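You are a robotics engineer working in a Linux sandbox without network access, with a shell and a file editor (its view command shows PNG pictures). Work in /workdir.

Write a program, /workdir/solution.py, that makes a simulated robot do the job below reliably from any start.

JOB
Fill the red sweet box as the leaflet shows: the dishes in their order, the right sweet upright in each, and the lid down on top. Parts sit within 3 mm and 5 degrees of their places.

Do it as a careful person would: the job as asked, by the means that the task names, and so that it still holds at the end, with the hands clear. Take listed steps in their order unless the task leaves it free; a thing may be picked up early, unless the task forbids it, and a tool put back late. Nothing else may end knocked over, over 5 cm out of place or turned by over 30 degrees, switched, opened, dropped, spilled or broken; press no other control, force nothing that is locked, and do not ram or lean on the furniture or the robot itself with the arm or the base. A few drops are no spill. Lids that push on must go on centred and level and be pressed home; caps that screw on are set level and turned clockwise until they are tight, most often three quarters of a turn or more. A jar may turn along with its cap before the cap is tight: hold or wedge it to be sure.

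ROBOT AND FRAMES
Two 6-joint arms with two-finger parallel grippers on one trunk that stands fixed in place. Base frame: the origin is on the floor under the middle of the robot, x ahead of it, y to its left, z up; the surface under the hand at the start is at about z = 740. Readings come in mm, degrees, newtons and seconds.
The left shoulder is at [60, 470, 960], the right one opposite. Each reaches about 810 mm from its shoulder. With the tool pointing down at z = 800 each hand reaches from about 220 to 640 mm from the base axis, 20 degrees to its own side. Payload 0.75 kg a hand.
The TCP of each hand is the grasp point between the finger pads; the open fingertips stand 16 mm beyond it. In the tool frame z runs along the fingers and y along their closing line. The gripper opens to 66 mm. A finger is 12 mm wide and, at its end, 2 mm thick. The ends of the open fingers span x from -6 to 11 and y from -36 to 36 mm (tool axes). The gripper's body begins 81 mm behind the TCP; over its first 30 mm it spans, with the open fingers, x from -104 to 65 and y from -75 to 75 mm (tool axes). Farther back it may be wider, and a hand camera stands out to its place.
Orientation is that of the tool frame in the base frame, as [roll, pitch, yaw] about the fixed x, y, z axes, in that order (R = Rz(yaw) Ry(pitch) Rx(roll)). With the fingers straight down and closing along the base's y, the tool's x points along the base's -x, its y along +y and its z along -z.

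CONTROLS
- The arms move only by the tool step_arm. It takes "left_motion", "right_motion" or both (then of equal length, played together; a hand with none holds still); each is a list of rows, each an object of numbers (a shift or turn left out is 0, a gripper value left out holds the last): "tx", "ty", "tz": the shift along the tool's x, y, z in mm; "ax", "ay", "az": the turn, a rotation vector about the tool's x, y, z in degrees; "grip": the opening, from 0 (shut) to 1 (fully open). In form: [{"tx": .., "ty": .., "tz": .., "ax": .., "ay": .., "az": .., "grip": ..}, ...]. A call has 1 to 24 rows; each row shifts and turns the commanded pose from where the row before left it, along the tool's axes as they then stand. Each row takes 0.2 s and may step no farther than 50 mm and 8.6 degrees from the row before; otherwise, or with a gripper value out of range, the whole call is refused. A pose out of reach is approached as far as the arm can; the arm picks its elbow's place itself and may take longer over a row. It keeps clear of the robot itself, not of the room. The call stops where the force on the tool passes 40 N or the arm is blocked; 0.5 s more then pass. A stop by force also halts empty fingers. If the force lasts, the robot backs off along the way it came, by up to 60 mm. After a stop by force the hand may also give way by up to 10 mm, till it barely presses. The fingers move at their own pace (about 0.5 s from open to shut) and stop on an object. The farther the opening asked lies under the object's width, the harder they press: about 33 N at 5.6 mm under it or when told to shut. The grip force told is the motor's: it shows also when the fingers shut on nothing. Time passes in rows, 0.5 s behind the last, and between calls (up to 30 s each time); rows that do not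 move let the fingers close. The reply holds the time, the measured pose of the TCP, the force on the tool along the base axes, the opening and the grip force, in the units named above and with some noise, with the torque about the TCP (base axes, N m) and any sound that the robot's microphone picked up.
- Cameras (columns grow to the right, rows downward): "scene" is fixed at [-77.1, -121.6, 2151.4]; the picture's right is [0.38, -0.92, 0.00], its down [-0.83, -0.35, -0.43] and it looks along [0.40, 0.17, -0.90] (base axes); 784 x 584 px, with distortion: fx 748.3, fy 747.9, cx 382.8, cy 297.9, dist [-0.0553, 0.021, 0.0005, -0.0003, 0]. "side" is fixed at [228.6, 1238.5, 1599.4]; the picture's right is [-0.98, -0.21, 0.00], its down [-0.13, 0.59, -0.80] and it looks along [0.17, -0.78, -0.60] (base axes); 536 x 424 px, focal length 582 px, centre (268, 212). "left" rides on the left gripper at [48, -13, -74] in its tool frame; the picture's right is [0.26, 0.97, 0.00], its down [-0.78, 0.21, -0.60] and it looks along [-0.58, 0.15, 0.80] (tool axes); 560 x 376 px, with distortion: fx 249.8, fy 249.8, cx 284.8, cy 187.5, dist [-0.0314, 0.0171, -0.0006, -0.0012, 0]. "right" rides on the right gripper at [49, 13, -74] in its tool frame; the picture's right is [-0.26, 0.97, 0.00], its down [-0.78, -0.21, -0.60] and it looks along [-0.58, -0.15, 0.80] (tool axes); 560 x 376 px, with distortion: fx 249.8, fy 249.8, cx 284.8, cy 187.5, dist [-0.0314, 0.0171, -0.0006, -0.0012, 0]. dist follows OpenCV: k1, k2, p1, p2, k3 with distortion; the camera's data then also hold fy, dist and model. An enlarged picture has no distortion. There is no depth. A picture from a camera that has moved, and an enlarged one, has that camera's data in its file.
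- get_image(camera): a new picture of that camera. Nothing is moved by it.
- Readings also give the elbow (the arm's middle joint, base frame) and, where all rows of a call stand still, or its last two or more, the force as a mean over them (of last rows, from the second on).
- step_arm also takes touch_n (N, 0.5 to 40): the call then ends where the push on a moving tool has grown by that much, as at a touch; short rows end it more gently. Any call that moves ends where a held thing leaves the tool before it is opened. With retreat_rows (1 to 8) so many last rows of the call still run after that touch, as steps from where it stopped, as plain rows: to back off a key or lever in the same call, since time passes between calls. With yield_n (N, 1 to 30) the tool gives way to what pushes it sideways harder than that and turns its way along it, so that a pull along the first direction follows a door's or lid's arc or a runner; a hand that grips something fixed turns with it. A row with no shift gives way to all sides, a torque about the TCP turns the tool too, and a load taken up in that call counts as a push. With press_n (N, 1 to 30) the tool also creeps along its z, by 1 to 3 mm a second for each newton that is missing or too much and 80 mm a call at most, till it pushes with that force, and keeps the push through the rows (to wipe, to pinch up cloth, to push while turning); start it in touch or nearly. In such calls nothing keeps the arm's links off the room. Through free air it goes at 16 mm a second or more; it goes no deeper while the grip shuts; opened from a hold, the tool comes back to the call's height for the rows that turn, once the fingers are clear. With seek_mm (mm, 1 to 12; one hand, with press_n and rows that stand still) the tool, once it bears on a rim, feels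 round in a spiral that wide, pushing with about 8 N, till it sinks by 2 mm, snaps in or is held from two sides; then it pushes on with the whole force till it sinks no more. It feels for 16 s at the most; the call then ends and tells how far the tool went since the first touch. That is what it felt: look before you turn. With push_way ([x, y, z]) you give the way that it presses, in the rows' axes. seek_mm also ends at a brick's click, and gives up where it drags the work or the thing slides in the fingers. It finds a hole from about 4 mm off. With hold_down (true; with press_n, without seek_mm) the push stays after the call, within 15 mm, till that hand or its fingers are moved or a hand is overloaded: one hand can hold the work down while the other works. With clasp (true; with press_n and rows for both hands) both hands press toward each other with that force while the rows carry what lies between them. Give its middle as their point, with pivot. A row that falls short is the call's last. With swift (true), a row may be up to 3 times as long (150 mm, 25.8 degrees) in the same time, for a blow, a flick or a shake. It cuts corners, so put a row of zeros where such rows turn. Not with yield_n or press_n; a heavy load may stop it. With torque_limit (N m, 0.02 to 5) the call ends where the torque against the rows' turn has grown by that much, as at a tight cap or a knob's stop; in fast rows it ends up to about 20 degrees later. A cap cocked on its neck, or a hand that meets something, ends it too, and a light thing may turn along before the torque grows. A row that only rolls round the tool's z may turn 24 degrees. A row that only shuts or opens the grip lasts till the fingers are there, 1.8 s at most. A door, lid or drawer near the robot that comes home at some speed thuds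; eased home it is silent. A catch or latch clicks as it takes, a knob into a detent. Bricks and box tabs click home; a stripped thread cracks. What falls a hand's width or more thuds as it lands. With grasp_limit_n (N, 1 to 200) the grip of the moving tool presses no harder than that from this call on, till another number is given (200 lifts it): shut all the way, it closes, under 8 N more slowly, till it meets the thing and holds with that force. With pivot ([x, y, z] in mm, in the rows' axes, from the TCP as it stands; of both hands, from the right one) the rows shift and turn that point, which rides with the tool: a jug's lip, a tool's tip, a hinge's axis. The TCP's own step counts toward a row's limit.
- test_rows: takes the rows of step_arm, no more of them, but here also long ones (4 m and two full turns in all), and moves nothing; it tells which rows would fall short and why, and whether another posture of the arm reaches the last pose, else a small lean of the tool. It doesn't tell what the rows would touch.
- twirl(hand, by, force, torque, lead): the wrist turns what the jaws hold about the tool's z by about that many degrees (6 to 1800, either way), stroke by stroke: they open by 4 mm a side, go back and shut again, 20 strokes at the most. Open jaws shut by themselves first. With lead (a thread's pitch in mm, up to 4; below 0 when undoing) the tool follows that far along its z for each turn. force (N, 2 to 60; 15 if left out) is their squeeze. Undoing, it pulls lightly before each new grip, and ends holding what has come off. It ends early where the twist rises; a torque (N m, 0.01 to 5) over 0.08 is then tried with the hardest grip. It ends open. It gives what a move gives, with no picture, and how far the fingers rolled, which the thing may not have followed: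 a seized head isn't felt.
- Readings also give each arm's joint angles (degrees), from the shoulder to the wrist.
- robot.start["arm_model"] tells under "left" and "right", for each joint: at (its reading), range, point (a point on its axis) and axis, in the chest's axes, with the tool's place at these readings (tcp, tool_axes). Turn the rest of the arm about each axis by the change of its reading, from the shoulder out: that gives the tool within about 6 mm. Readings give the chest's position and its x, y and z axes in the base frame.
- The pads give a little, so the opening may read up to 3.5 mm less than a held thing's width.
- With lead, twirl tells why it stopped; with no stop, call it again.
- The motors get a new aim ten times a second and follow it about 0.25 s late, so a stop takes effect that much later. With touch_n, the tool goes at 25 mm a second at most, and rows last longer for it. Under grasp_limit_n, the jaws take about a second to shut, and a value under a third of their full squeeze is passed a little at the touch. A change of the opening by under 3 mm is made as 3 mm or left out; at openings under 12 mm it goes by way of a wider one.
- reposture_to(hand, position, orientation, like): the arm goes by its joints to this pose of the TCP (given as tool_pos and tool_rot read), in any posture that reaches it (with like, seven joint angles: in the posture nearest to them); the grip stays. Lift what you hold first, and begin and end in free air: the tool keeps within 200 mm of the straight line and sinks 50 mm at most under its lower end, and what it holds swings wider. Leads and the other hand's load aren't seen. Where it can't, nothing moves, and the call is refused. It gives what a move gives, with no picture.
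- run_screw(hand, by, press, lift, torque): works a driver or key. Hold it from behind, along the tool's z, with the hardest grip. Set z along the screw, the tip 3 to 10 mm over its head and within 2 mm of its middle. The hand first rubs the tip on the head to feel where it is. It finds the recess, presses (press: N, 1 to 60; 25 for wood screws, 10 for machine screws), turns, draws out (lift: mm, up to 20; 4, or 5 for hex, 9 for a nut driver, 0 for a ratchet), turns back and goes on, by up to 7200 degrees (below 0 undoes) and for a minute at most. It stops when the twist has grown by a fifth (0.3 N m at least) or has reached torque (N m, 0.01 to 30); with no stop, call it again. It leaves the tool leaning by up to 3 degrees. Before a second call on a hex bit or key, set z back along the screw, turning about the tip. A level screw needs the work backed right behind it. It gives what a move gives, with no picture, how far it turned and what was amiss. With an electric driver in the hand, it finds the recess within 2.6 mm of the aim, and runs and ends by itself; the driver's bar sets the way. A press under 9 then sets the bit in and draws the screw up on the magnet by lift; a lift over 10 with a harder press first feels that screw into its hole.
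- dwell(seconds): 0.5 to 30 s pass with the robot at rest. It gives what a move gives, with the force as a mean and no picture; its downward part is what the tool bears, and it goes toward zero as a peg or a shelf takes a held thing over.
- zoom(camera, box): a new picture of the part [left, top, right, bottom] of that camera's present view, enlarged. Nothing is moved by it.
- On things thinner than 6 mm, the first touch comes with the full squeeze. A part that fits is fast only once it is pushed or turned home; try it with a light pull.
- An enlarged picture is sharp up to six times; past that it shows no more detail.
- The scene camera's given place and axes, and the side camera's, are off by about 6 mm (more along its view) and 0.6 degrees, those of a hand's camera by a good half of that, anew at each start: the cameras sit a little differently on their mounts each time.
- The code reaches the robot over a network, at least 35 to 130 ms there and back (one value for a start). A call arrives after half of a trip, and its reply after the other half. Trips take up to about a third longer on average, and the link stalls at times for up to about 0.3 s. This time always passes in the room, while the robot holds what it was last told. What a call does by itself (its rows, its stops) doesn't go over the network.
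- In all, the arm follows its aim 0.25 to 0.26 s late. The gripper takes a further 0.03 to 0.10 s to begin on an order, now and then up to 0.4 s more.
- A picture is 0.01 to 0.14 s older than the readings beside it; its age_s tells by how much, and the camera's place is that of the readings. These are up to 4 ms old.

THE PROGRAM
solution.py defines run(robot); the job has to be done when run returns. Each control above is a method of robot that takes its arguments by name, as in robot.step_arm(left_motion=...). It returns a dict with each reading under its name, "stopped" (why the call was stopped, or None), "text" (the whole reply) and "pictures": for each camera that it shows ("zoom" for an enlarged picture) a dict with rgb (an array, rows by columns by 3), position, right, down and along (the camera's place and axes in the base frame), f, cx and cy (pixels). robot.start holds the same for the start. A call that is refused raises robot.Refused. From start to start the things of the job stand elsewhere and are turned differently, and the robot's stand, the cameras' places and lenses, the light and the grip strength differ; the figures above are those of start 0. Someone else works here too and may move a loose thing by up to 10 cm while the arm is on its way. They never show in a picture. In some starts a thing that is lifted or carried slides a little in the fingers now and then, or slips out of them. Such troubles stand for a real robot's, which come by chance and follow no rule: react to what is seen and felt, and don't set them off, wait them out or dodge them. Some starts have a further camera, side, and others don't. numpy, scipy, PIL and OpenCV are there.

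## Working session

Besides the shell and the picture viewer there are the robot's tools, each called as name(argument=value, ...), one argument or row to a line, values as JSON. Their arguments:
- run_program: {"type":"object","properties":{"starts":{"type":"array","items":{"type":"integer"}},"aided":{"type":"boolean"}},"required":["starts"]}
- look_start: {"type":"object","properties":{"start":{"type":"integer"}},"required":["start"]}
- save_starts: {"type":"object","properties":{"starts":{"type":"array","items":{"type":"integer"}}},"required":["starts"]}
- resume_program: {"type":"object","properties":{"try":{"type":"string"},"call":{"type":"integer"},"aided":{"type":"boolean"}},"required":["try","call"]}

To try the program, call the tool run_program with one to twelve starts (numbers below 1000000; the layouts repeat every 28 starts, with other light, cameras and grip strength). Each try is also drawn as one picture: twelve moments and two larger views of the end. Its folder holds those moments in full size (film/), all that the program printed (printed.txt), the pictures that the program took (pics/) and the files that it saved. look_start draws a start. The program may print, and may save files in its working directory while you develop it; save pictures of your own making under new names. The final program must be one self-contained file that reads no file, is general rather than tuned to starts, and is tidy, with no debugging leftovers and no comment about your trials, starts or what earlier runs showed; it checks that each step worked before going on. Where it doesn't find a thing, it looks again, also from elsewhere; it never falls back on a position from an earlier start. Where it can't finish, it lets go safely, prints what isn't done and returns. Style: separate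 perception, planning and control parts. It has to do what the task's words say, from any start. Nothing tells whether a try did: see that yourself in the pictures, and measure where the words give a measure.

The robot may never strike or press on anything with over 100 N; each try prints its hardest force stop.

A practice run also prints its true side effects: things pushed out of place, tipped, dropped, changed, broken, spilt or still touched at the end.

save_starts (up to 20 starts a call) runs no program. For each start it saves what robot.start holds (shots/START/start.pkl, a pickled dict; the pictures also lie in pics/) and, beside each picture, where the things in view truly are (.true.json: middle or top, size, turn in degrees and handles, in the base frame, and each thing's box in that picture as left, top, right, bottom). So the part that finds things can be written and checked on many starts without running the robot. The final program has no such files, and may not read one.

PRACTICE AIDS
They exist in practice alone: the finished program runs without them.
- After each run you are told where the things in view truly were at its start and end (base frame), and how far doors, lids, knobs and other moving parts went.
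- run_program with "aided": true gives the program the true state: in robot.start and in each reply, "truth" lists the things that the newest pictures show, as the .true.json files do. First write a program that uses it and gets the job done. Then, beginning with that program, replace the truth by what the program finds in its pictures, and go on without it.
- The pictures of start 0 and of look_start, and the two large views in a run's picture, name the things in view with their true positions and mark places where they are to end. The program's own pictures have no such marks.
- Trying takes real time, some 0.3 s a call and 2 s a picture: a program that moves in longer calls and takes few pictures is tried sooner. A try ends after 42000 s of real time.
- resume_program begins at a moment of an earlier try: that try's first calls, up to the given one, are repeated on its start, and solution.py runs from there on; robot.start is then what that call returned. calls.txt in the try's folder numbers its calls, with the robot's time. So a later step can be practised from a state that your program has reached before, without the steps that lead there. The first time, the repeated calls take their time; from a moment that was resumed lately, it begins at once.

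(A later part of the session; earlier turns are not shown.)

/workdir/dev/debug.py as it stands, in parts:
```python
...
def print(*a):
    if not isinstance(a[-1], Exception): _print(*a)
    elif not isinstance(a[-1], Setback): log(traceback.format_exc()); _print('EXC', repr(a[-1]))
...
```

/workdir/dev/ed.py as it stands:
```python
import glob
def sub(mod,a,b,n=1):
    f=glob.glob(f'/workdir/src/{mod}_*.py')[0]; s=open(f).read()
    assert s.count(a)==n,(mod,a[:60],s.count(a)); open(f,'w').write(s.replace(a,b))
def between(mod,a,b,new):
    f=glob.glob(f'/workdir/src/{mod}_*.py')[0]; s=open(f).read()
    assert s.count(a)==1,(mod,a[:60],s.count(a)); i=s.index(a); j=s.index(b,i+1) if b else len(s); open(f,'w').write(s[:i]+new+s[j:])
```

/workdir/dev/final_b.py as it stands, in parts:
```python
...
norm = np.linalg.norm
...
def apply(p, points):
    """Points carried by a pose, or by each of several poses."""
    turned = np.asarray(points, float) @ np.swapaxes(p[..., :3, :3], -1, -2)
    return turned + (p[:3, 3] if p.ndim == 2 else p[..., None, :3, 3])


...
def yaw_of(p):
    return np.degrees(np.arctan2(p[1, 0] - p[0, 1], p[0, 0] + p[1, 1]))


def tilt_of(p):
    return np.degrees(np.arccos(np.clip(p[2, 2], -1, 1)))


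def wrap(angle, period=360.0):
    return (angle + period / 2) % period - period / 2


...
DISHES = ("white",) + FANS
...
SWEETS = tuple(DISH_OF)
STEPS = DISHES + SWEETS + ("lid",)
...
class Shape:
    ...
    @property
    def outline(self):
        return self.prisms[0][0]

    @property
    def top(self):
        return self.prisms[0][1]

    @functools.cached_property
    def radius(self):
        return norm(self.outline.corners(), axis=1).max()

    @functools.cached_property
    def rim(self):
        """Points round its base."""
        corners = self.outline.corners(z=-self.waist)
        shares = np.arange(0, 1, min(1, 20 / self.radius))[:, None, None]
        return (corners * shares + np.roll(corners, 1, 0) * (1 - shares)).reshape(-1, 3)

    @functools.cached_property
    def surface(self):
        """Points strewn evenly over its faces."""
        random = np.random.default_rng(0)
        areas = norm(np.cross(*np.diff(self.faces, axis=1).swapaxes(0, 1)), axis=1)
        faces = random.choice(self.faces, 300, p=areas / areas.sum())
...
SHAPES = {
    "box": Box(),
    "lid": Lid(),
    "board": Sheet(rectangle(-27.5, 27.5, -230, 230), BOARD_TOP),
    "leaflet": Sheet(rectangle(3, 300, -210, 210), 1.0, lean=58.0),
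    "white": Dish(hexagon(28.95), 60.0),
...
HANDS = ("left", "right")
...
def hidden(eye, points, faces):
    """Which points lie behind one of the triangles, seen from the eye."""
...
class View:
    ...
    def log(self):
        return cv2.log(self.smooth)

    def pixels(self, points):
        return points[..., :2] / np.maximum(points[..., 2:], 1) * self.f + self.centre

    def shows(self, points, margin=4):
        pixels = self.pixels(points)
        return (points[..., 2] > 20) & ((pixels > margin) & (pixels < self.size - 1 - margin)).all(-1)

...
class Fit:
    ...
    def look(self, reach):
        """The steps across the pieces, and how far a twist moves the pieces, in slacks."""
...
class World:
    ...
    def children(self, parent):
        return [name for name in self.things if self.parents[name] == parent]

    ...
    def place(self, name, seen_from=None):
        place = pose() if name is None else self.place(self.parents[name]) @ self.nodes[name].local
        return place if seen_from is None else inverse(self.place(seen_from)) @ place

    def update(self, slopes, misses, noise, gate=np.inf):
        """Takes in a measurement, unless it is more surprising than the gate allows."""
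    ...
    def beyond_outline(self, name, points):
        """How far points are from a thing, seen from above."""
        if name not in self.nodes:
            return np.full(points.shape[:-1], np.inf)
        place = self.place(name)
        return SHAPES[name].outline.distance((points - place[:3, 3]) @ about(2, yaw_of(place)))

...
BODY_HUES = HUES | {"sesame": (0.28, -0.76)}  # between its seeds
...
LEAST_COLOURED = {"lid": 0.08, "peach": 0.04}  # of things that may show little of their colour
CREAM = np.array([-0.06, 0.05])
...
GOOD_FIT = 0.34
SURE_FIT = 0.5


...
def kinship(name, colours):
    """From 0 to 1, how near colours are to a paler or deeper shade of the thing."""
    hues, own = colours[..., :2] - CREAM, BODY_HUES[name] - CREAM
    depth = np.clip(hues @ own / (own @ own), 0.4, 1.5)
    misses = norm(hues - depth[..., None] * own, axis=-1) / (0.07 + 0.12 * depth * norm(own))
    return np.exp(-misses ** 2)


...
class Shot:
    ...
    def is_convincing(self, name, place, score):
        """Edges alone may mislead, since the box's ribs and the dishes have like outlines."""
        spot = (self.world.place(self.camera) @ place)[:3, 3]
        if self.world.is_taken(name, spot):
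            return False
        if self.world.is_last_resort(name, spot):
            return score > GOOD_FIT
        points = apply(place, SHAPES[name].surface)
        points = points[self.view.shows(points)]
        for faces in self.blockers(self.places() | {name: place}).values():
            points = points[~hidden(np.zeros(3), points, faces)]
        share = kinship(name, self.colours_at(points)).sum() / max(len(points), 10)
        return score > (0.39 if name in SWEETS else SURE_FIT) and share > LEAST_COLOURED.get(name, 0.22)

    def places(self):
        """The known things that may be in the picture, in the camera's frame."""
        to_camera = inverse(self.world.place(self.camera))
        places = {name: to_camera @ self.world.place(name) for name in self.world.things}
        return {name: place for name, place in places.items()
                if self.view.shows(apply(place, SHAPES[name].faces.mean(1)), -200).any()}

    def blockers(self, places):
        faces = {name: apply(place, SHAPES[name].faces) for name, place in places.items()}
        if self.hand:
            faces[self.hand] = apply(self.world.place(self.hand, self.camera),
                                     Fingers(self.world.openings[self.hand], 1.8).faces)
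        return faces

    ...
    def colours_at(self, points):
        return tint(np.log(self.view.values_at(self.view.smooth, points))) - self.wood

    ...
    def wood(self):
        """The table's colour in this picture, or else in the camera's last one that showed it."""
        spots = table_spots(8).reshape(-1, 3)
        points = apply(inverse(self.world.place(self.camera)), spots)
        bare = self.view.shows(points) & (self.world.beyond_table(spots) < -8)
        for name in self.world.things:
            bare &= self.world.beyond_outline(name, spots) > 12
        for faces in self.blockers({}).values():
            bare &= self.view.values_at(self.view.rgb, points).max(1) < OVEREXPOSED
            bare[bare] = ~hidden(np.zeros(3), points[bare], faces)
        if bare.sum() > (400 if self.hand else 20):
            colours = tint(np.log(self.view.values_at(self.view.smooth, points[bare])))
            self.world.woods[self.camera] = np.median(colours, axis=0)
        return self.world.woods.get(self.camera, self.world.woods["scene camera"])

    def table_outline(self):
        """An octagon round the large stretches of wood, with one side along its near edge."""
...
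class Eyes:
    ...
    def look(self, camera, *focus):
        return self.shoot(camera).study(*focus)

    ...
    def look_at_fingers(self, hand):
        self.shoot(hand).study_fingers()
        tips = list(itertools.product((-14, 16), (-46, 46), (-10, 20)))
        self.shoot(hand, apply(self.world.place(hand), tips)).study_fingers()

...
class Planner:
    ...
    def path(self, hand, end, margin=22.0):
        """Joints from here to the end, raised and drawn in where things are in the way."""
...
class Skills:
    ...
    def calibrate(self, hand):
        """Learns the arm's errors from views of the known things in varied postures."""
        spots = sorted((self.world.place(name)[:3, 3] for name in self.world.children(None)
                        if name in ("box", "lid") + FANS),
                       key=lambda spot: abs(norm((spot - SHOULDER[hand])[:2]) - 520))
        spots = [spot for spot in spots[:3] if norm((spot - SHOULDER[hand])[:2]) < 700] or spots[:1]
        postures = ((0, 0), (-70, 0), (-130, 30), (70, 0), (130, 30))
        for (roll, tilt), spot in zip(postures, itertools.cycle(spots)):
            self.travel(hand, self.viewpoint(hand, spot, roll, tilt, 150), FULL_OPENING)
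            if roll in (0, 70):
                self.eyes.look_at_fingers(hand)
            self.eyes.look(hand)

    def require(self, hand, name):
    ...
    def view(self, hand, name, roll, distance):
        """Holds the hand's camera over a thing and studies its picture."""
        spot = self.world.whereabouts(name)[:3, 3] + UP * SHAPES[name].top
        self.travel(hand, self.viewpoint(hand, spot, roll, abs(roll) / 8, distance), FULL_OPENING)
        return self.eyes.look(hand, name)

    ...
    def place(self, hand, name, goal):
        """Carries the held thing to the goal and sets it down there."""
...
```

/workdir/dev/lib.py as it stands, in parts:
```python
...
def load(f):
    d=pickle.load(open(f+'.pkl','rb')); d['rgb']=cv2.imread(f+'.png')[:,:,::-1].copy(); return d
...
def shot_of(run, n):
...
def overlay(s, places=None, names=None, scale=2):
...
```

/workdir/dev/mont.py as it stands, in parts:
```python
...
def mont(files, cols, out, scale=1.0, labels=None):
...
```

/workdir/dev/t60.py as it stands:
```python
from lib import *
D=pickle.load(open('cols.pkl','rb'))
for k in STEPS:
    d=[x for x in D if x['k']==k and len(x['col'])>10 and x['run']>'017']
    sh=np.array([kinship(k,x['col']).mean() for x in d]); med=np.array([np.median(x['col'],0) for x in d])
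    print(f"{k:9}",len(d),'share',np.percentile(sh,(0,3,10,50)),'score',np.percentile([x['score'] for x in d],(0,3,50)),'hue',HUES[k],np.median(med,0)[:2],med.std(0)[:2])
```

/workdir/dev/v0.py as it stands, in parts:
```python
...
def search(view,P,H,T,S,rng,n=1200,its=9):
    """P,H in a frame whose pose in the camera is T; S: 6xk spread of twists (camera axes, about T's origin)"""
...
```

View /workdir/dev/m1.png

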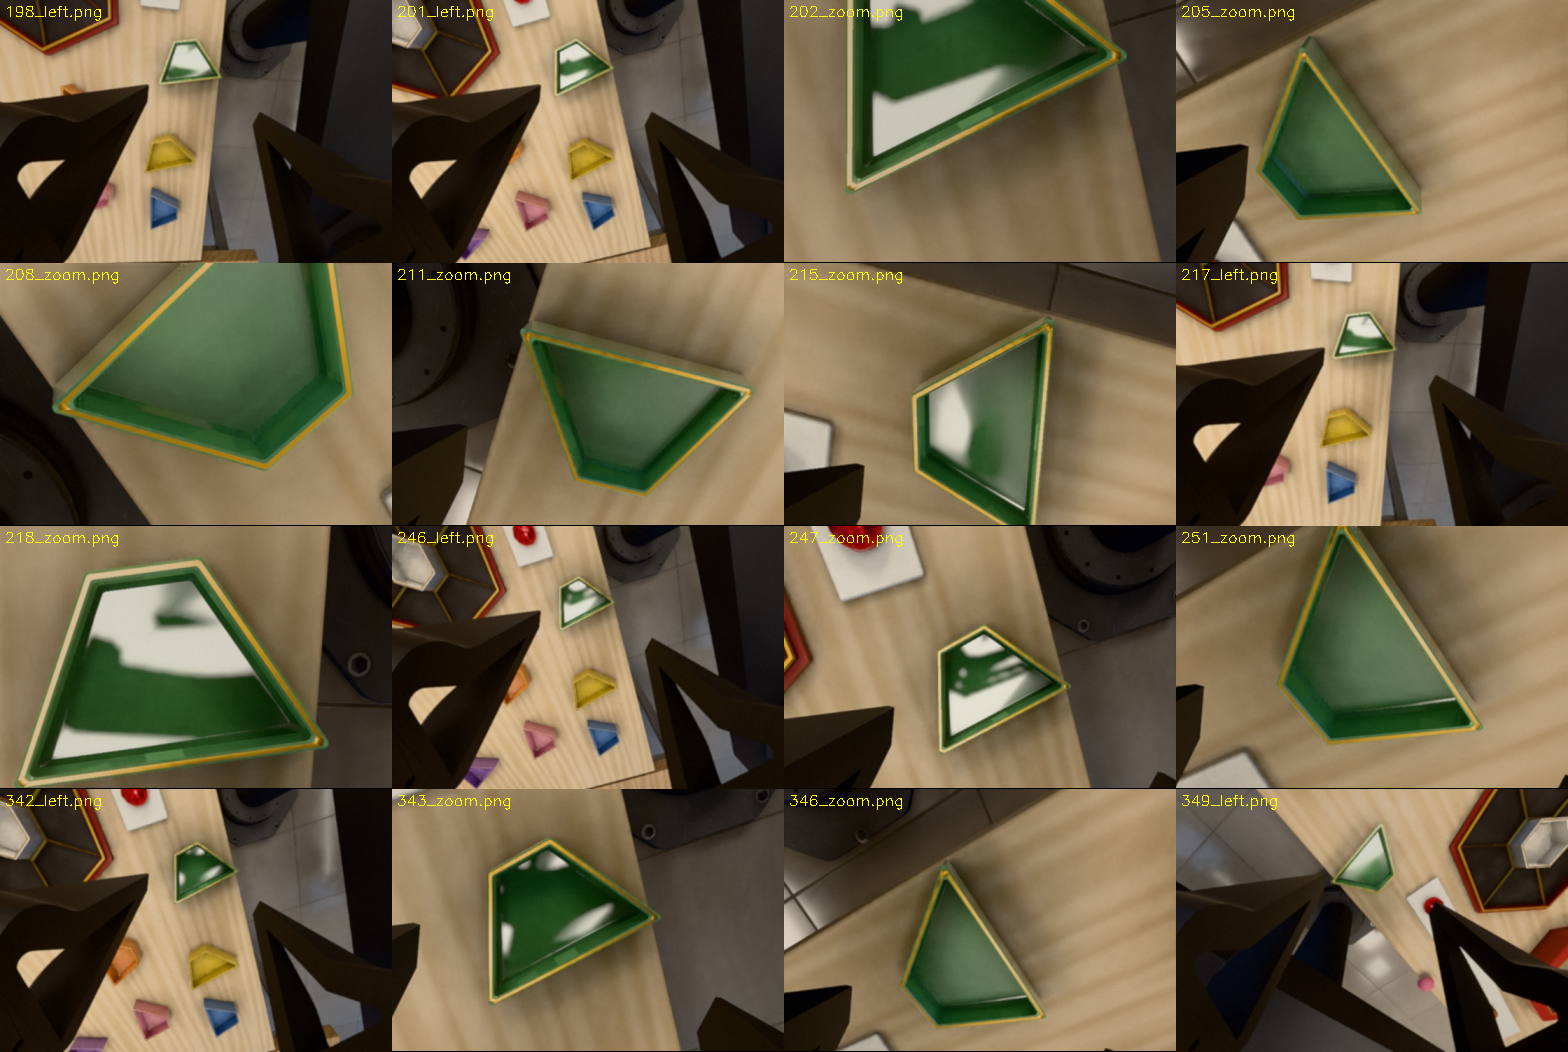

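```bash
cd /workdir/dev && cat > t66.py <<'E'
from lib import *
import os
D=[]
for r in sorted(glob.glob('/workdir/runs/0[12]*')):
    run=os.path.basename(r)
    if run<'016' or not os.path.exists(r+'/p017.pkl'): continue
    for f in sorted(glob.glob(r+'/p*.pkl')):
        n=int(os.path.basename(f)[1:-4])
        try: d=pickle.load(open(f,'rb'))
        except Exception: continue
        if 'scores' not in d or d['camera']=='scene' or d['f']<300: continue
        ks=[k for k,v in d['scores'].items() if k in DISHES+('lid',) and v>.3 and k in d['truth'] and k in d['after']]
        if not ks: continue
        s=shot_of(run+'/../'+run,n); w=s.world
        for k in ks:
            pl=d['after'][k]; uv=s.view.pixels(apply(pl,(0,0,13)))
            if norm(uv-s.view.size/2)>70 or k not in w.things or w.parents[k] in HANDS: continue
            if SHAPES[k].radius*d['f']/pl[2,3]>230: continue
            P=w.place(s.camera)@pl; t=d['truth'][k]
            e=norm(apply(P,(0,0,30 if k=='lid' else 13))-t['centre']); dt=abs(tilt_of(P)-t.get('tilt',0)); dy=abs(wrap(yaw_of(P)-t['yaw'],SHAPES[k].symmetry))
            pts=apply(pl,SHAPES[k].surface); pts=pts[s.view.shows(pts)]
            for faces in s.blockers(s.places()|{k:pl}).values(): pts=pts[~hidden(np.zeros(3),pts,faces)]
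            share=kinship(k,s.colours_at(pts)).sum()/max(len(pts),10)
            D.append(dict(run=run,n=n,k=k,score=d['scores'][k],share=share,e=e,dt=dt,dy=dy,box=w.parents[k]=='box',tilt=t.get('tilt',0)))
pickle.dump(D,open('t66.pkl','wb'))
E
time python t66.py; cat > t67.py <<'E'
from lib import *
D=pickle.load(open('t66.pkl','rb'))
ok=lambda d: d['e']<14 and d['dt']<7 and d['dy']<8
for box in (0,1):
  for k in DISHES+('lid',):
    a=np.array([(d['score'],d['share']) for d in D if ok(d) and d['k']==k and d['box']==box])
    if len(a): print(box,f'{k:7}',len(a),'score',np.percentile(a[:,0],(0,3,10,50)),'share',np.percentile(a[:,1],(0,3,10,50)))
F=sorted([d for d in D if not ok(d) and d['share']>.18],key=lambda d:-d['score'])
for d in F[:45]: print({k:round(float(v),2) if isinstance(v,(float,np.floating)) else v for k,v in d.items()})
print(len(F), sum(not ok(d) for d in D))
E
python t67.py
```

```text
0 green   13 score [0.47 0.48 0.49 0.55] share [0.33 0.36 0.42 0.56]
0 pink    4 score [0.52 0.52 0.53 0.6 ] share [0.5  0.51 0.53 0.61]
0 purple  11 score [0.53 0.53 0.55 0.65] share [0.42 0.43 0.45 0.65]
0 orange  1 score [0.69 0.69 0.69 0.69] share [0.59 0.59 0.59 0.59]
0 blue    5 score [0.48 0.48 0.48 0.51] share [0.43 0.44 0.46 0.61]
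0 lid     38 score [0.74 0.74 0.74 0.76] share [0.17 0.19 0.2  0.25]
1 white   191 score [0.42 0.53 0.74 0.88] share [0.06 0.34 0.43 0.58]
1 green   74 score [0.32 0.35 0.53 0.69] share [0.03 0.04 0.2  0.47]
1 yellow  44 score [0.42 0.62 0.66 0.72] share [0.2  0.59 0.68 0.84]
1 pink    42 score [0.33 0.62 0.65 0.74] share [0.13 0.16 0.2  0.57]
1 purple  36 score [0.53 0.59 0.62 0.7 ] share [0.03 0.06 0.09 0.66]
1 orange  40 score [0.42 0.59 0.62 0.71] share [0.04 0.55 0.57 0.7 ]
1 blue    47 score [0.33 0.39 0.49 0.64] share [0.07 0.18 0.37 0.47]
1 lid     11 score [0.8  0.81 0.81 0.83] share [0.36 0.36 0.37 0.43]
{'run': '018_start7', 'n': 729, 'k': 'purple', 'score': 0.7, 'share': 0.95, 'e': 181.65, 'dt': 61.82, 'dy': 39.56, 'box': False, 'tilt': 7}
{'run': '020_start44', 'n': 63, 'k': 'white', 'score': 0.62, 'share': 0.74, 'e': 2.85, 'dt': 11.95, 'dy': 0.9, 'box': False, 'tilt': 17}
{'run': '018_start7', 'n': 597, 'k': 'purple', 'score': 0.53, 'share': 0.62, 'e': 175.66, 'dt': 55.87, 'dy': 36.84, 'box': False, 'tilt': 5}
{'run': '020_start44', 'n': 67, 'k': 'white', 'score': 0.52, 'share': 0.77, 'e': 2.2, 'dt': 11.89, 'dy': 1.03, 'box': False, 'tilt': 17}
{'run': '020_start44', 'n': 65, 'k': 'white', 'score': 0.5, 'share': 0.81, 'e': 2.17, 'dt': 11.88, 'dy': 1.09, 'box': False, 'tilt': 17}
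{'run': '018_start7', 'n': 790, 'k': 'purple', 'score': 0.5, 'share': 0.85, 'e': 7.23, 'dt': 24.98, 'dy': 4.65, 'box': False, 'tilt': 33}
{'run': '020_start44', 'n': 61, 'k': 'white', 'score': 0.5, 'share': 0.68, 'e': 2.86, 'dt': 12.46, 'dy': 1.21, 'box': False, 'tilt': 17}
{'run': '018_start7', 'n': 599, 'k': 'purple', 'score': 0.47, 'share': 0.68, 'e': 148.28, 'dt': 7.64, 'dy': 117.71, 'box': False, 'tilt': 10}
{'run': '018_start7', 'n': 792, 'k': 'purple', 'score': 0.45, 'share': 0.63, 'e': 6.19, 'dt': 24.51, 'dy': 10.3, 'box': False, 'tilt': 33}
{'run': '020_start44', 'n': 685, 'k': 'pink', 'score': 0.41, 'share': 0.58, 'e': 5.69, 'dt': 116.83, 'dy': 179.87, 'box': False, 'tilt': 149}
{'run': '020_start44', 'n': 618, 'k': 'pink', 'score': 0.41, 'share': 0.53, 'e': 6.24, 'dt': 114.19, 'dy': 179.78, 'box': False, 'tilt': 149}
{'run': '020_start44', 'n': 697, 'k': 'pink', 'score': 0.39, 'share': 0.59, 'e': 8.51, 'dt': 114.39, 'dy': 179.96, 'box': False, 'tilt': 149}
{'run': '018_start7', 'n': 538, 'k': 'purple', 'score': 0.39, 'share': 0.63, 'e': 158.2, 'dt': 7.04, 'dy': 0.68, 'box': False, 'tilt': 5}
{'run': '020_start44', 'n': 545, 'k': 'pink', 'score': 0.37, 'share': 0.55, 'e': 5.87, 'dt': 115.54, 'dy': 179.71, 'box': False, 'tilt': 149}
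{'run': '018_start7', 'n': 534, 'k': 'purple', 'score': 0.35, 'share': 0.7, 'e': 162.67, 'dt': 13.13, 'dy': 120.98, 'box': False, 'tilt': 5}
{'run': '018_start7', 'n': 784, 'k': 'purple', 'score': 0.33, 'share': 0.59, 'e': 19.1, 'dt': 29.95, 'dy': 6.49, 'box': False, 'tilt': 33}
{'run': '020_start44', 'n': 364, 'k': 'pink', 'score': 0.32, 'share': 0.52, 'e': 5.83, 'dt': 115.94, 'dy': 179.65, 'box': False, 'tilt': 149}
{'run': '020_start44', 'n': 437, 'k': 'pink', 'score': 0.32, 'share': 0.46, 'e': 10.67, 'dt': 113.47, 'dy': 178.14, 'box': False, 'tilt': 149}
{'run': '020_start44', 'n': 687, 'k': 'pink', 'score': 0.31, 'share': 0.62, 'e': 5.46, 'dt': 116.91, 'dy': 179.86, 'box': False, 'tilt': 149}
19 47
real	0m42.920s
user	0m57.529s
sys	0m5.087s
```

```bash
cd /workdir/dev && cat > t68.py <<'E'
from lib import *
import os,re
D=pickle.load(open('t66.pkl','rb'))
ok=lambda d: d['e']<14 and d['dt']<7 and d['dy']<8
first={}; aud={}
for r in sorted(glob.glob('/workdir/runs/0[12]*')):
    run=os.path.basename(r)
    if not os.path.exists(r+'/log.txt') or run<'016': continue
    n=0; hist=[]
    for l in open(r+'/log.txt'):
        m=re.search(r' p(\d{3,4}) [lr] ',l)
        if m: n=int(m[1]); hist.append(n)
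        if 'PICK mooncake' in l: first.setdefault(run,n)
        if 'PLACED' in l: hist=[]
        if 'AUDIT' in l: aud.setdefault(run,list(hist))
for k in DISHES:
    a=np.array([(d['score'],d['share']) for d in D if ok(d) and d['k']==k and d['box'] and d['n']<first.get(d['run'],1e9)])
    print(f'{k:7}',len(a),'score',np.sort(a[:,0])[:6],'share',np.sort(a[:,1])[:6])
for run,ns in aud.items():
    best={}
    for n in ns[:3]:
        s=shot_of(run+'/../'+run,n); d=s.meta
        if d['f']>300: continue
        for k in DISHES+SWEETS:
            if k not in d['scores']: continue
            pl=d['after'][k]; pts=apply(pl,SHAPES[k].surface); pts=pts[s.view.shows(pts)]
            for faces in s.blockers({a:b for a,b in d['after'].items() if a in s.places()}).values(): pts=pts[~hidden(np.zeros(3),pts,faces)]
            share=kinship(k,s.colours_at(pts)).sum()/max(len(pts),10)
            m=min(d['scores'][k]/(.39 if k in SWEETS else .5),share/LEAST_COLOURED.get(k,.22))
            best[k]=max(best.get(k,(0,)),(round(float(m),2),round(float(d['scores'][k]),2),round(float(share),2)))
    print(run,len(ns),sorted(best.items(),key=lambda x:x[1])[:3])
E
python t68.py
```

```text
white   47 score [0.58 0.66 0.71 0.71 0.72 0.72] share [0.06 0.21 0.23 0.27 0.31 0.32]
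green   68 score [0.44 0.51 0.53 0.54 0.55 0.55] share [0.16 0.18 0.2  0.21 0.24 0.27]
yellow  39 score [0.6  0.65 0.65 0.66 0.66 0.66] share [0.56 0.65 0.67 0.72 0.73 0.75]
pink    38 score [0.64 0.64 0.65 0.65 0.68 0.68] share [0.13 0.15 0.17 0.19 0.2  0.22]
purple  35 score [0.59 0.6  0.61 0.62 0.63 0.63] share [0.03 0.06 0.07 0.09 0.1  0.32]
orange  36 score [0.58 0.62 0.62 0.62 0.65 0.66] share [0.55 0.56 0.56 0.57 0.58 0.6 ]
blue    43 score [0.46 0.48 0.48 0.49 0.5  0.54] share [0.31 0.36 0.37 0.38 0.38 0.38]
016_start1 1 [('almond', (1.01, 0.39, 0.58)), ('tea', (1.1, 0.43, 0.66)), ('mooncake', (1.22, 0.48, 0.74))]
016_start2 1 [('almond', (1.38, 0.54, 0.55)), ('green', (1.39, 0.7, 0.36)), ('blue', (1.42, 0.71, 0.6))]
016_start8 1 [('almond', (1.18, 0.46, 0.64)), ('pink', (1.37, 0.68, 0.51)), ('purple', (1.39, 0.7, 0.64))]
016_start9 1 [('blue', (1.39, 0.7, 0.55)), ('purple', (1.44, 0.72, 0.65)), ('almond', (1.48, 0.58, 0.6))]
017_start10 1 [('almond', (1.14, 0.45, 0.6)), ('purple', (1.31, 0.66, 0.53)), ('tea', (1.37, 0.54, 0.66))]
017_start13 1 [('almond', (1.14, 0.44, 0.41)), ('tea', (1.34, 0.52, 0.68)), ('pink', (1.4, 0.7, 0.6))]
017_start15 1 [('almond', (1.2, 0.47, 0.52)), ('peach', (1.25, 0.49, 0.72)), ('green', (1.32, 0.66, 0.3))]
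017_start16 1 [('almond', (1.03, 0.4, 0.61)), ('tea', (1.26, 0.49, 0.68)), ('peach', (1.26, 0.49, 0.69))]
017_start17 1 [('almond', (1.17, 0.45, 0.57)), ('tea', (1.26, 0.49, 0.69)), ('purple', (1.32, 0.66, 0.54))]
017_start18 1 [('almond', (1.2, 0.47, 0.55)), ('tea', (1.38, 0.54, 0.69)), ('pink', (1.39, 0.7, 0.6))]
018_start0 3 [('almond', (1.03, 0.4, 0.79)), ('purple', (1.41, 0.71, 0.44)), ('tea', (1.42, 0.55, 0.73))]
018_start11 1 [('pink', (1.4, 0.7, 0.42)), ('peach', (1.41, 0.55, 0.72)), ('yellow', (1.42, 0.71, 0.91))]
018_start3 1 [('almond', (1.26, 0.49, 0.63)), ('tea', (1.26, 0.49, 0.66)), ('green', (1.31, 0.66, 0.3))]
018_start5 1 [('almond', (1.23, 0.48, 0.56)), ('tea', (1.37, 0.53, 0.66)), ('pink', (1.4, 0.7, 0.62))]
018_start6 1 [('almond', (1.16, 0.45, 0.61)), ('tea', (1.21, 0.47, 0.67)), ('pink', (1.22, 0.61, 0.42))]
019_start12 1 [('almond', (1.16, 0.45, 0.65)), ('pink', (1.25, 0.62, 0.65)), ('tea', (1.26, 0.49, 0.66))]
019_start14 1 [('almond', (1.14, 0.44, 0.54)), ('tea', (1.28, 0.5, 0.67)), ('purple', (1.41, 0.7, 0.49))]
019_start19 3 [('almond', (1.06, 0.41, 0.78)), ('pink', (1.43, 0.72, 0.62)), ('mooncake', (1.45, 0.56, 0.62))]
019_start28 1 [('almond', (1.37, 0.54, 0.55)), ('blue', (1.43, 0.71, 0.5)), ('purple', (1.45, 0.73, 0.51))]
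019_start35 1 [('almond', (1.2, 0.47, 0.58)), ('tea', (1.38, 0.54, 0.68)), ('purple', (1.38, 0.69, 0.59))]
019_start7 1 [('green', (1.18, 0.72, 0.26)), ('almond', (1.23, 0.48, 0.58)), ('peach', (1.28, 0.5, 0.64))]
020_start38 1 [('almond', (1.02, 0.4, 0.61)), ('mooncake', (1.19, 0.46, 0.71)), ('tea', (1.26, 0.49, 0.69))]
021_start38 62 [('almond', (1.24, 0.48, 0.55)), ('taro', (1.38, 0.54, 0.74)), ('green', (1.39, 0.7, 0.55))]
```

```bash
cd /workdir/dev && cat > t69.py <<'E'
from lib import *
D=pickle.load(open('t66.pkl','rb'))
ok=lambda d: d['e']<14 and d['dt']<7 and d['dy']<8
L=[d for d in D if ok(d) and d['box'] and d['k']!='lid' and (d['share']<.28 or d['score']<.5)]
ims=[];lab=[]
for d in L:
    s=shot_of(d['run']+'/../'+d['run'],d['n'])
    if any(k in SWEETS for k in s.world.children('box')): continue
    ims.append(overlay(s,s.meta['after'],[d['k']],1)); lab.append(f"{d['run']} {d['n']} {d['k']} {d['score']:.2f} {d['share']:.2f}"); print(lab[-1],s.wood)
mont(ims[:25],5,'m1.png',.55,lab)
E
python t69.py
```

```text
016_start9 80 green 0.85 0.28 [ 0.21 -0.3   5.08]
016_start9 102 pink 0.78 0.23 [ 0.21 -0.3   5.08]
017_start13 47 white 0.75 0.21 [ 0.1  -0.2   5.07]
017_start13 51 white 0.75 0.23 [ 0.1  -0.2   5.07]
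017_start13 53 white 0.78 0.27 [ 0.1  -0.2   5.07]
017_start13 63 green 0.75 0.21 [ 0.1  -0.2   5.07]
017_start13 65 green 0.55 0.24 [ 0.1  -0.2   5.07]
017_start13 71 green 0.68 0.18 [ 0.1  -0.2   5.07]
017_start13 73 green 0.61 0.16 [ 0.1  -0.2   5.07]
017_start13 75 green 0.66 0.27 [ 0.1  -0.2   5.07]
017_start13 115 pink 0.75 0.13 [ 0.1  -0.21  5.08]
017_start13 117 pink 0.65 0.22 [ 0.1  -0.21  5.08]
017_start13 119 pink 0.78 0.17 [ 0.1  -0.21  5.08]
017_start13 123 pink 0.75 0.19 [ 0.1  -0.21  5.08]
017_start13 125 pink 0.84 0.15 [ 0.1  -0.21  5.08]
017_start13 127 pink 0.68 0.20 [ 0.1  -0.21  5.08]
017_start16 109 purple 0.59 0.06 [ 0.1  -0.2   5.07]
017_start16 111 purple 0.61 0.09 [ 0.1  -0.2   5.07]
017_start16 113 purple 0.66 0.03 [ 0.1  -0.2   5.07]
017_start16 117 purple 0.63 0.10 [ 0.1  -0.2   5.07]
017_start16 119 purple 0.60 0.07 [ 0.1  -0.2   5.07]
018_start6 112 blue 0.49 0.38 [ 0.15 -0.23  4.88]
020_start36 120 white 0.58 0.06 [ 0.15 -0.29  5.3 ]
020_start41 166 blue 0.48 0.57 [ 0.15 -0.22  5.29]
020_start41 166 green 0.44 0.36 [ 0.15 -0.22  5.29]
020_start41 174 blue 0.46 0.42 [ 0.15 -0.22  5.25]
020_start41 176 blue 0.48 0.57 [ 0.15 -0.22  5.3 ]
022_start40 49 green 0.82 0.20 [ 0.19 -0.26  4.9 ]
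```

View /workdir/dev/m1.png

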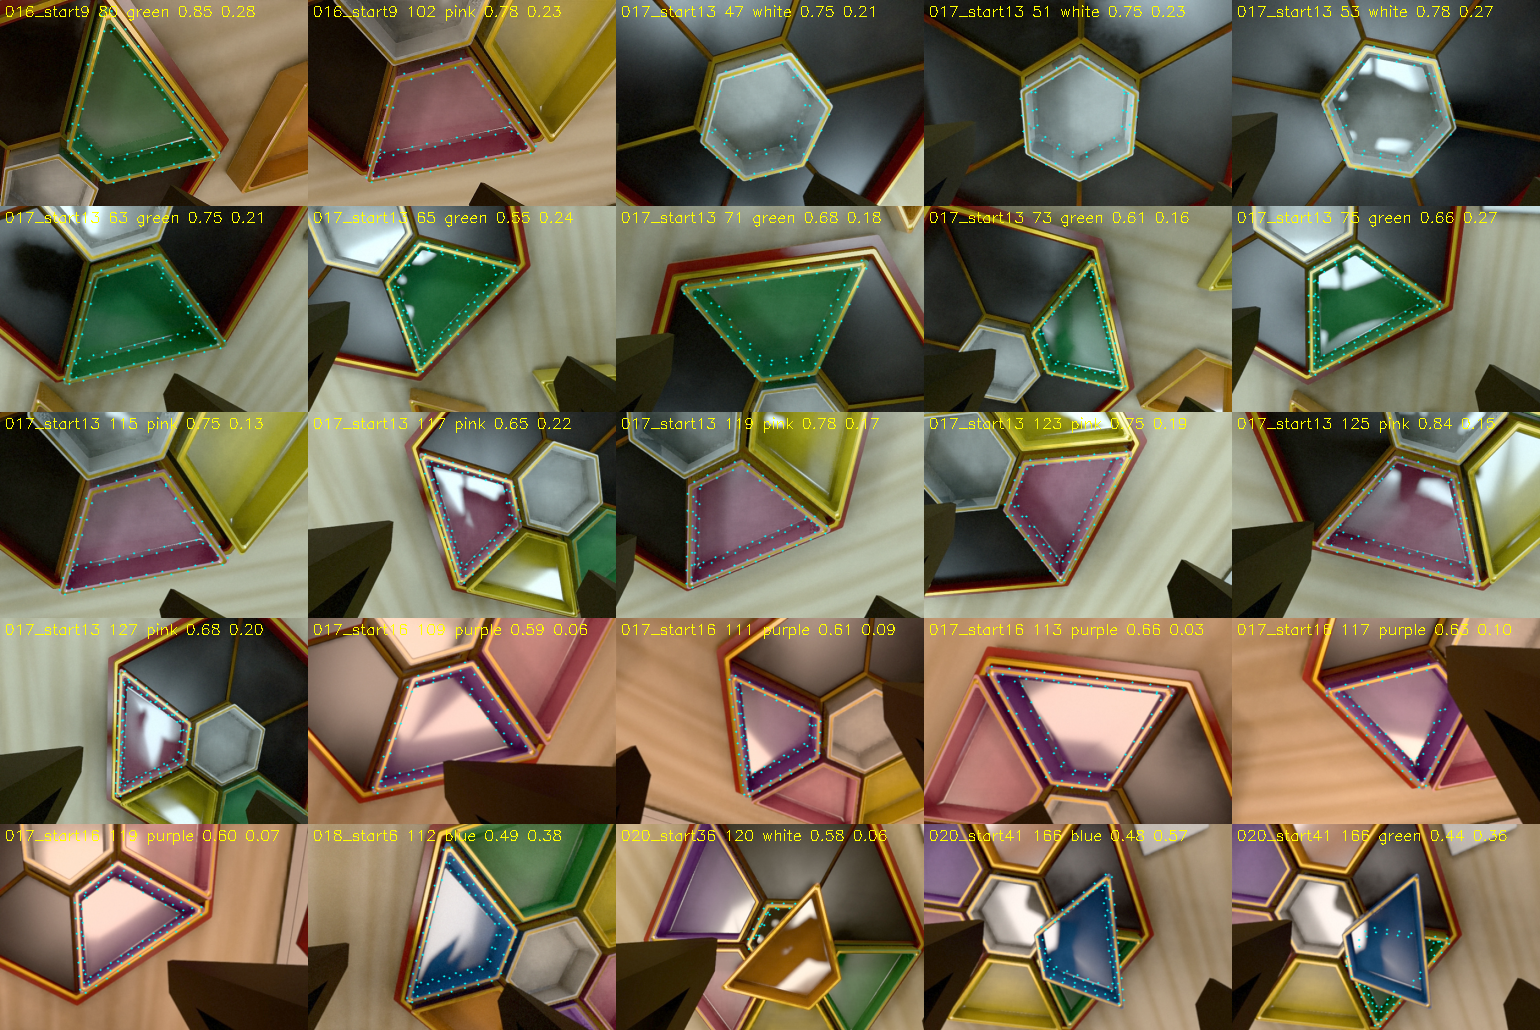

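```bash
cd /workdir/dev && cat > t70.py <<'E'
from lib import *
import os
for r in sorted(glob.glob('/workdir/runs/0[12]*')):
    run=os.path.basename(r)
    if run<'017' or not os.path.exists(r+'/p045.pkl'): continue
    w=pickle.load(open(r+'/p045.pkl','rb'))['before']['extra']['woods']
    if len(w)<3 or run[:3]=='017': print(run,{k[0]:v.round(2).tolist() for k,v in w.items()} and {k[0]:str(v) for k,v in w.items()})
for run in ('017_start13','017_start16'):
    for n in range(17,40):
        s=shot_of(run,n); s.world.woods={'scene camera':np.zeros(3)}
        if s.hand and s.view.f<300: print(s.hand[0],s.wood,end=' ')
    print()
D=pickle.load(open('cols.pkl','rb'))
for k,hs in (('green',[(-.6,-.35),(-.6,-.3),(-.6,-.25),(-.6,-.2)]),('pink',[(.35,.25),(.33,.28),(.3,.3),(.28,.33)]),('purple',[(.25,.75),(.2,.75),(.15,.7)]),('blue',[(-.6,.6),(-.55,.62),(-.5,.65)])):
    d=[x for x in D if x['k']==k and len(x['col'])>10 and x['run']>'018']
    for h in hs:
        BODY_HUES[k]=h; print(k,h,np.percentile([kinship(k,x['col']).mean() for x in d],(0,3,10,50)))
E
python t70.py
```

```text
017_start10 {'s': '[ 0.11 -0.19  5.02]'}
017_start13 {'s': '[ 0.1  -0.2   5.07]'}
017_start15 {'s': '[ 0.15 -0.29  5.03]'}
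017_start16 {'s': '[ 0.1  -0.2   5.07]'}
017_start17 {'s': '[ 0.14 -0.25  4.97]'}
017_start18 {'s': '[ 0.05 -0.15  5.23]'}
018_start0 {'s': '[ 0.13 -0.29  5.01]'}
018_start11 {'s': '[ 0.15 -0.24  5.01]'}
018_start3 {'s': '[ 0.19 -0.28  5.09]'}
018_start5 {'s': '[ 0.11 -0.24  5.24]'}
018_start6 {'s': '[ 0.15 -0.23  4.88]'}
018_start7 {'s': '[ 0.14 -0.24  5.21]'}
019_start12 {'s': '[ 0.14 -0.21  5.1 ]'}
019_start14 {'s': '[ 0.13 -0.25  5.05]'}
019_start19 {'s': '[ 0.1  -0.21  5.29]'}
019_start28 {'s': '[ 0.13 -0.22  5.26]'}
019_start35 {'s': '[ 0.05 -0.16  5.1 ]'}
019_start7 {'s': '[ 0.14 -0.24  5.21]'}
020_start30 {'s': '[ 0.14 -0.23  5.1 ]'}
020_start32 {'s': '[ 0.17 -0.26  5.12]'}
020_start36 {'s': '[ 0.16 -0.28  5.  ]'}
020_start38 {'s': '[ 0.11 -0.29  5.04]'}
020_start41 {'s': '[ 0.09 -0.18  5.1 ]'}
020_start44 {'s': '[ 0.13 -0.24  5.13]'}
021_start38 {'s': '[ 0.1  -0.29  5.08]', 'l': '[ 0.1  -0.26  4.92]'}
022_start30 {'s': '[ 0.14 -0.23  5.1 ]'}
022_start32 {'s': '[ 0.17 -0.26  5.12]'}
022_start36 {'s': '[ 0.16 -0.28  5.02]', 'l': '[ 0.16 -0.29  5.26]'}
022_start40 {'s': '[ 0.19 -0.26  4.9 ]'}
022_start41 {'s': '[ 0.09 -0.18  5.1 ]'}
022_start46 {'s': '[ 0.15 -0.23  4.92]'}
025_start45 {'s': '[ 0.16 -0.26  5.29]'}
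025_start56 {'s': '[ 0.11 -0.22  5.29]'}
r [ 0.1  -0.23  5.24] r [ 0.1  -0.23  5.28] r [ 0.09 -0.22  5.32] r [ 0.09 -0.21  5.22] r [ 0.09 -0.21  5.18] r [ 0.09 -0.21  5.18] r [ 0.1  -0.21  5.2 ] l [-0.03 -0.16  5.27] l [-0.03 -0.15  5.26] l [-0.04 -0.14  5.23] l [-0.03 -0.15  5.2 ] l [-0.03 -0.16  5.19] l [-0.03 -0.16  5.26] l [-0.04 -0.15  5.27] l [0. 0. 0.] l [0. 0. 0.] l [0. 0. 0.] 
r [ 0.31 -0.34  5.16] r [ 0.31 -0.34  5.15] r [ 0.3  -0.33  5.18] r [ 0.3  -0.31  5.13] r [ 0.29 -0.31  5.18] r [ 0.3  -0.31  5.19] r [ 0.3  -0.31  5.14] l [ 0.15 -0.23  5.25] l [ 0.14 -0.23  5.2 ] l [ 0.15 -0.22  5.08] l [ 0.14 -0.22  5.22] l [ 0.15 -0.23  5.2 ] l [ 0.14 -0.23  5.14] l [ 0.14 -0.22  5.13] l [ 0.14 -0.23  5.17] l [0. 0. 0.] l [0. 0. 0.] 
green (-0.6, -0.35) [0.32 0.36 0.38 0.51]
green (-0.6, -0.3) [0.42 0.43 0.44 0.57]
green (-0.6, -0.25) [0.33 0.36 0.45 0.54]
green (-0.6, -0.2) [0.22 0.25 0.36 0.49]
pink (0.35, 0.25) [0.45 0.46 0.5  0.61]
pink (0.33, 0.28) [0.5  0.5  0.53 0.66]
pink (0.3, 0.3) [0.38 0.4  0.47 0.62]
pink (0.28, 0.33) [0.25 0.27 0.35 0.51]
purple (0.25, 0.75) [0.42 0.44 0.5  0.71]
purple (0.2, 0.75) [0.27 0.3  0.39 0.64]
purple (0.15, 0.7) [0.15 0.17 0.27 0.55]
blue (-0.6, 0.6) [0.31 0.35 0.38 0.47]
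blue (-0.55, 0.62) [0.29 0.33 0.37 0.44]
blue (-0.5, 0.65) [0.27 0.28 0.3  0.36]
```

```bash
cd /workdir/dev && cat > e.py <<'E'
from ed import *
sub('f','''    @functools.cached_property
    def wood(self):
        """The table's colour in this picture, or else in the camera's last one that showed it."""
        spots''','''    @functools.cached_property
    def wood(self):
        """The table's colour in this picture, or else in the camera's last one that showed it."""
        self.note_wood()
        return self.world.woods.get(self.camera, self.world.woods["scene camera"])

    def note_wood(self):
        """Notes the table's colour as this camera gives it, if enough of the table shows."""
        spots''')
sub('f','''axis=0)
        return self.world.woods.get(self.camera, self.world.woods["scene camera"])
''','''axis=0)
''')
sub('i','''                self.eyes.look_at_fingers(hand)
            self.eyes.look(hand)
''','''                self.eyes.look_at_fingers(hand)
            self.eyes.look(hand).note_wood()
''')
sub('i','''"""Learns the arm's errors from views of the known things in varied postures."""''','''"""Learns the arm's errors and its camera's colour cast from views in varied postures."""''')
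sub('f','''        return score > (0.39 if name in SWEETS else SURE_FIT) and share > LEAST_COLOURED.get(name, 0.22)
''','''        distinct = name in SWEETS or self.hand and self.world.beyond_outline("box", spot) > 0
        return score > (FIRM_FIT if distinct else SURE_FIT) and share > LEAST_COLOURED.get(name, 0.22)
''')
sub('f','''SURE_FIT = 0.5
''','''FIRM_FIT = 0.39
SURE_FIT = 0.5
''')
E
python e.py; cat > t71.py <<'E'
from lib import *
import os
D=[]
for r in sorted(glob.glob('/workdir/runs/0[12]*')):
    run=os.path.basename(r); rr=run+'/../'+run
    if run<'016' or run[:3] in ('020','021','022') or not os.path.exists(r+'/p045.pkl'): continue
    woods={}
    for n in range(17,35):
        s=shot_of(rr,n); s.world.woods=woods
        if s.hand and s.view.f<300: s.note_wood()
    assert len(woods)==2,run
    for f in sorted(glob.glob(r+'/p*.pkl')):
        n=int(os.path.basename(f)[1:-4]); d=pickle.load(open(f,'rb'))
        if 'scores' not in d or d['camera']=='scene' or d['f']<300: continue
        ks=[k for k,v in d['scores'].items() if k in STEPS and v>.3 and k in d['truth'] and k in d['after']]
        if not ks: continue
        s=shot_of(rr,n); w=s.world; w.woods.update(woods)
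        for k in ks:
            pl=d['after'][k]; mid=(0,0,0 if k in SWEETS else 30 if k=='lid' else 13); uv=s.view.pixels(apply(pl,mid))
            if norm(uv-s.view.size/2)>70 or k not in w.things or w.parents[k] in HANDS: continue
            if k in DISHES and any(x in SWEETS for x in w.children('box')) or k!='lid' and 'lid' in w.children('box'): continue
            P=w.place(s.camera)@pl; t=d['truth'][k]
            if norm(apply(P,mid)-t['centre'])>14: continue
            pts=apply(pl,SHAPES[k].surface); pts=pts[s.view.shows(pts)]
            for faces in s.blockers(s.places()|{k:pl}).values(): pts=pts[~hidden(np.zeros(3),pts,faces)]
            D.append(dict(run=run,n=n,k=k,score=d['scores'][k],col=s.colours_at(pts)))
pickle.dump(D,open('cols.pkl','wb'))
E
python t71.py; sed -i "s/ and x\['run'\]>'017'//" t60.py; python t60.py; cat > t72.py <<'E'
from lib import *
D=pickle.load(open('cols.pkl','rb'))
for k in STEPS[:-1]:
    d=[x for x in D if x['k']==k and len(x['col'])>10]; h0=np.array(BODY_HUES[k]); R=[]
    for dx,dy in itertools.product(np.arange(-.08,.081,.02),repeat=2):
        BODY_HUES[k]=h0+(dx,dy); 
        if norm(BODY_HUES[k]-CREAM)<.01: continue
        p=np.percentile([kinship(k,x['col']).mean() for x in d],(0,3,10,50)); R.append((p[:3].mean()-.3*np.hypot(dx,dy),h0+(dx,dy),p))
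    print(k,h0,*max(R,key=lambda r:r[0])[1:])
E
python t72.py
```

```text
white     29 share [0.67 0.67 0.69 0.79] score [0.66 0.7  0.75] hue (-0.11, 0.2) [-0.07  0.13] [0.01 0.01]
green     36 share [0.34 0.34 0.43 0.5 ] score [0.47 0.49 0.69] hue (-0.6, -0.35) [-0.44 -0.3 ] [0.15 0.07]
yellow    25 share [0.72 0.75 0.76 0.93] score [0.6  0.63 0.72] hue (0.05, -0.9) [ 0.04 -0.99] [0.01 0.09]
pink      32 share [0.49 0.5  0.54 0.62] score [0.52 0.53 0.75] hue (0.35, 0.25) [0.34 0.27] [0.06 0.03]
purple    32 share [0.3  0.31 0.45 0.64] score [0.53 0.55 0.68] hue (0.25, 0.75) [0.23 0.68] [0.09 0.19]
orange    24 share [0.55 0.57 0.6  0.73] score [0.62 0.62 0.74] hue (0.34, -0.7) [ 0.34 -0.7 ] [0.01 0.04]
blue      32 share [0.36 0.37 0.39 0.47] score [0.48 0.49 0.68] hue (-0.6, 0.6) [-0.43  0.55] [0.15 0.05]
mooncake  211 share [0.21 0.7  0.73 0.92] score [0.61 0.63 0.72] hue (0.34, -0.62) [ 0.34 -0.64] [0.02 0.07]
taro      195 share [0.36 0.55 0.65 0.8 ] score [0.69 0.72 0.76] hue (0.24, 0.72) [0.38 0.88] [0.06 0.07]
tea       159 share [0.62 0.71 0.76 0.86] score [0.68 0.71 0.76] hue (-0.38, -0.62) [-0.4  -0.74] [0.02 0.05]
sesame    155 share [0.61 0.62 0.65 0.7 ] score [0.69 0.76 0.84] hue (0.23, -0.47) [ 0.3  -0.86] [0.02 0.1 ]
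foil      177 share [0.47 0.58 0.61 0.71] score [0.77 0.8  0.89] hue (1.35, 0.2) [1.21 0.17] [0.15 0.04]
peach     158 share [0.56 0.62 0.66 0.86] score [0.79 0.83 0.92] hue (0.47, 0.35) [0.64 0.46] [0.07 0.06]
almond    153 share [0.55 0.58 0.63 0.84] score [0.48 0.51 0.68] hue (-0.06, 0.09) [-0.06  0.08] [0.01 0.01]
lid       22 share [0.36 0.36 0.4  0.47] score [0.78 0.78 0.82] hue (0.8, 0.05) [ 0.61 -0.04] [0.11 0.04]
white [-0.11  0.2 ] [-0.09  0.16] [0.69 0.69 0.71 0.82]
green [-0.6  -0.35] [-0.64 -0.33] [0.39 0.43 0.46 0.56]
yellow [ 0.05 -0.9 ] [ 0.05 -0.9 ] [0.72 0.75 0.76 0.93]
pink [0.35 0.25] [0.43 0.33] [0.62 0.62 0.64 0.7 ]
purple [0.25 0.75] [0.27 0.73] [0.32 0.32 0.46 0.66]
orange [ 0.34 -0.7 ] [ 0.34 -0.7 ] [0.55 0.57 0.6  0.73]
blue [-0.6  0.6] [-0.6   0.58] [0.37 0.37 0.4  0.48]
mooncake [ 0.34 -0.62] [ 0.34 -0.62] [0.21 0.7  0.73 0.92]
taro [0.24 0.72] [0.32 0.72] [0.59 0.8  0.83 0.91]
tea [-0.38 -0.62] [-0.34 -0.62] [0.69 0.8  0.83 0.92]
sesame [ 0.28 -0.76] [ 0.26 -0.76] [0.61 0.64 0.66 0.71]
foil [1.35 0.2 ] [1.35 0.16] [0.52 0.6  0.63 0.72]
peach [0.47 0.35] [0.55 0.43] [0.77 0.81 0.83 0.9 ]
almond [-0.06  0.09] [-0.06  0.09] [0.55 0.58 0.63 0.84]
```

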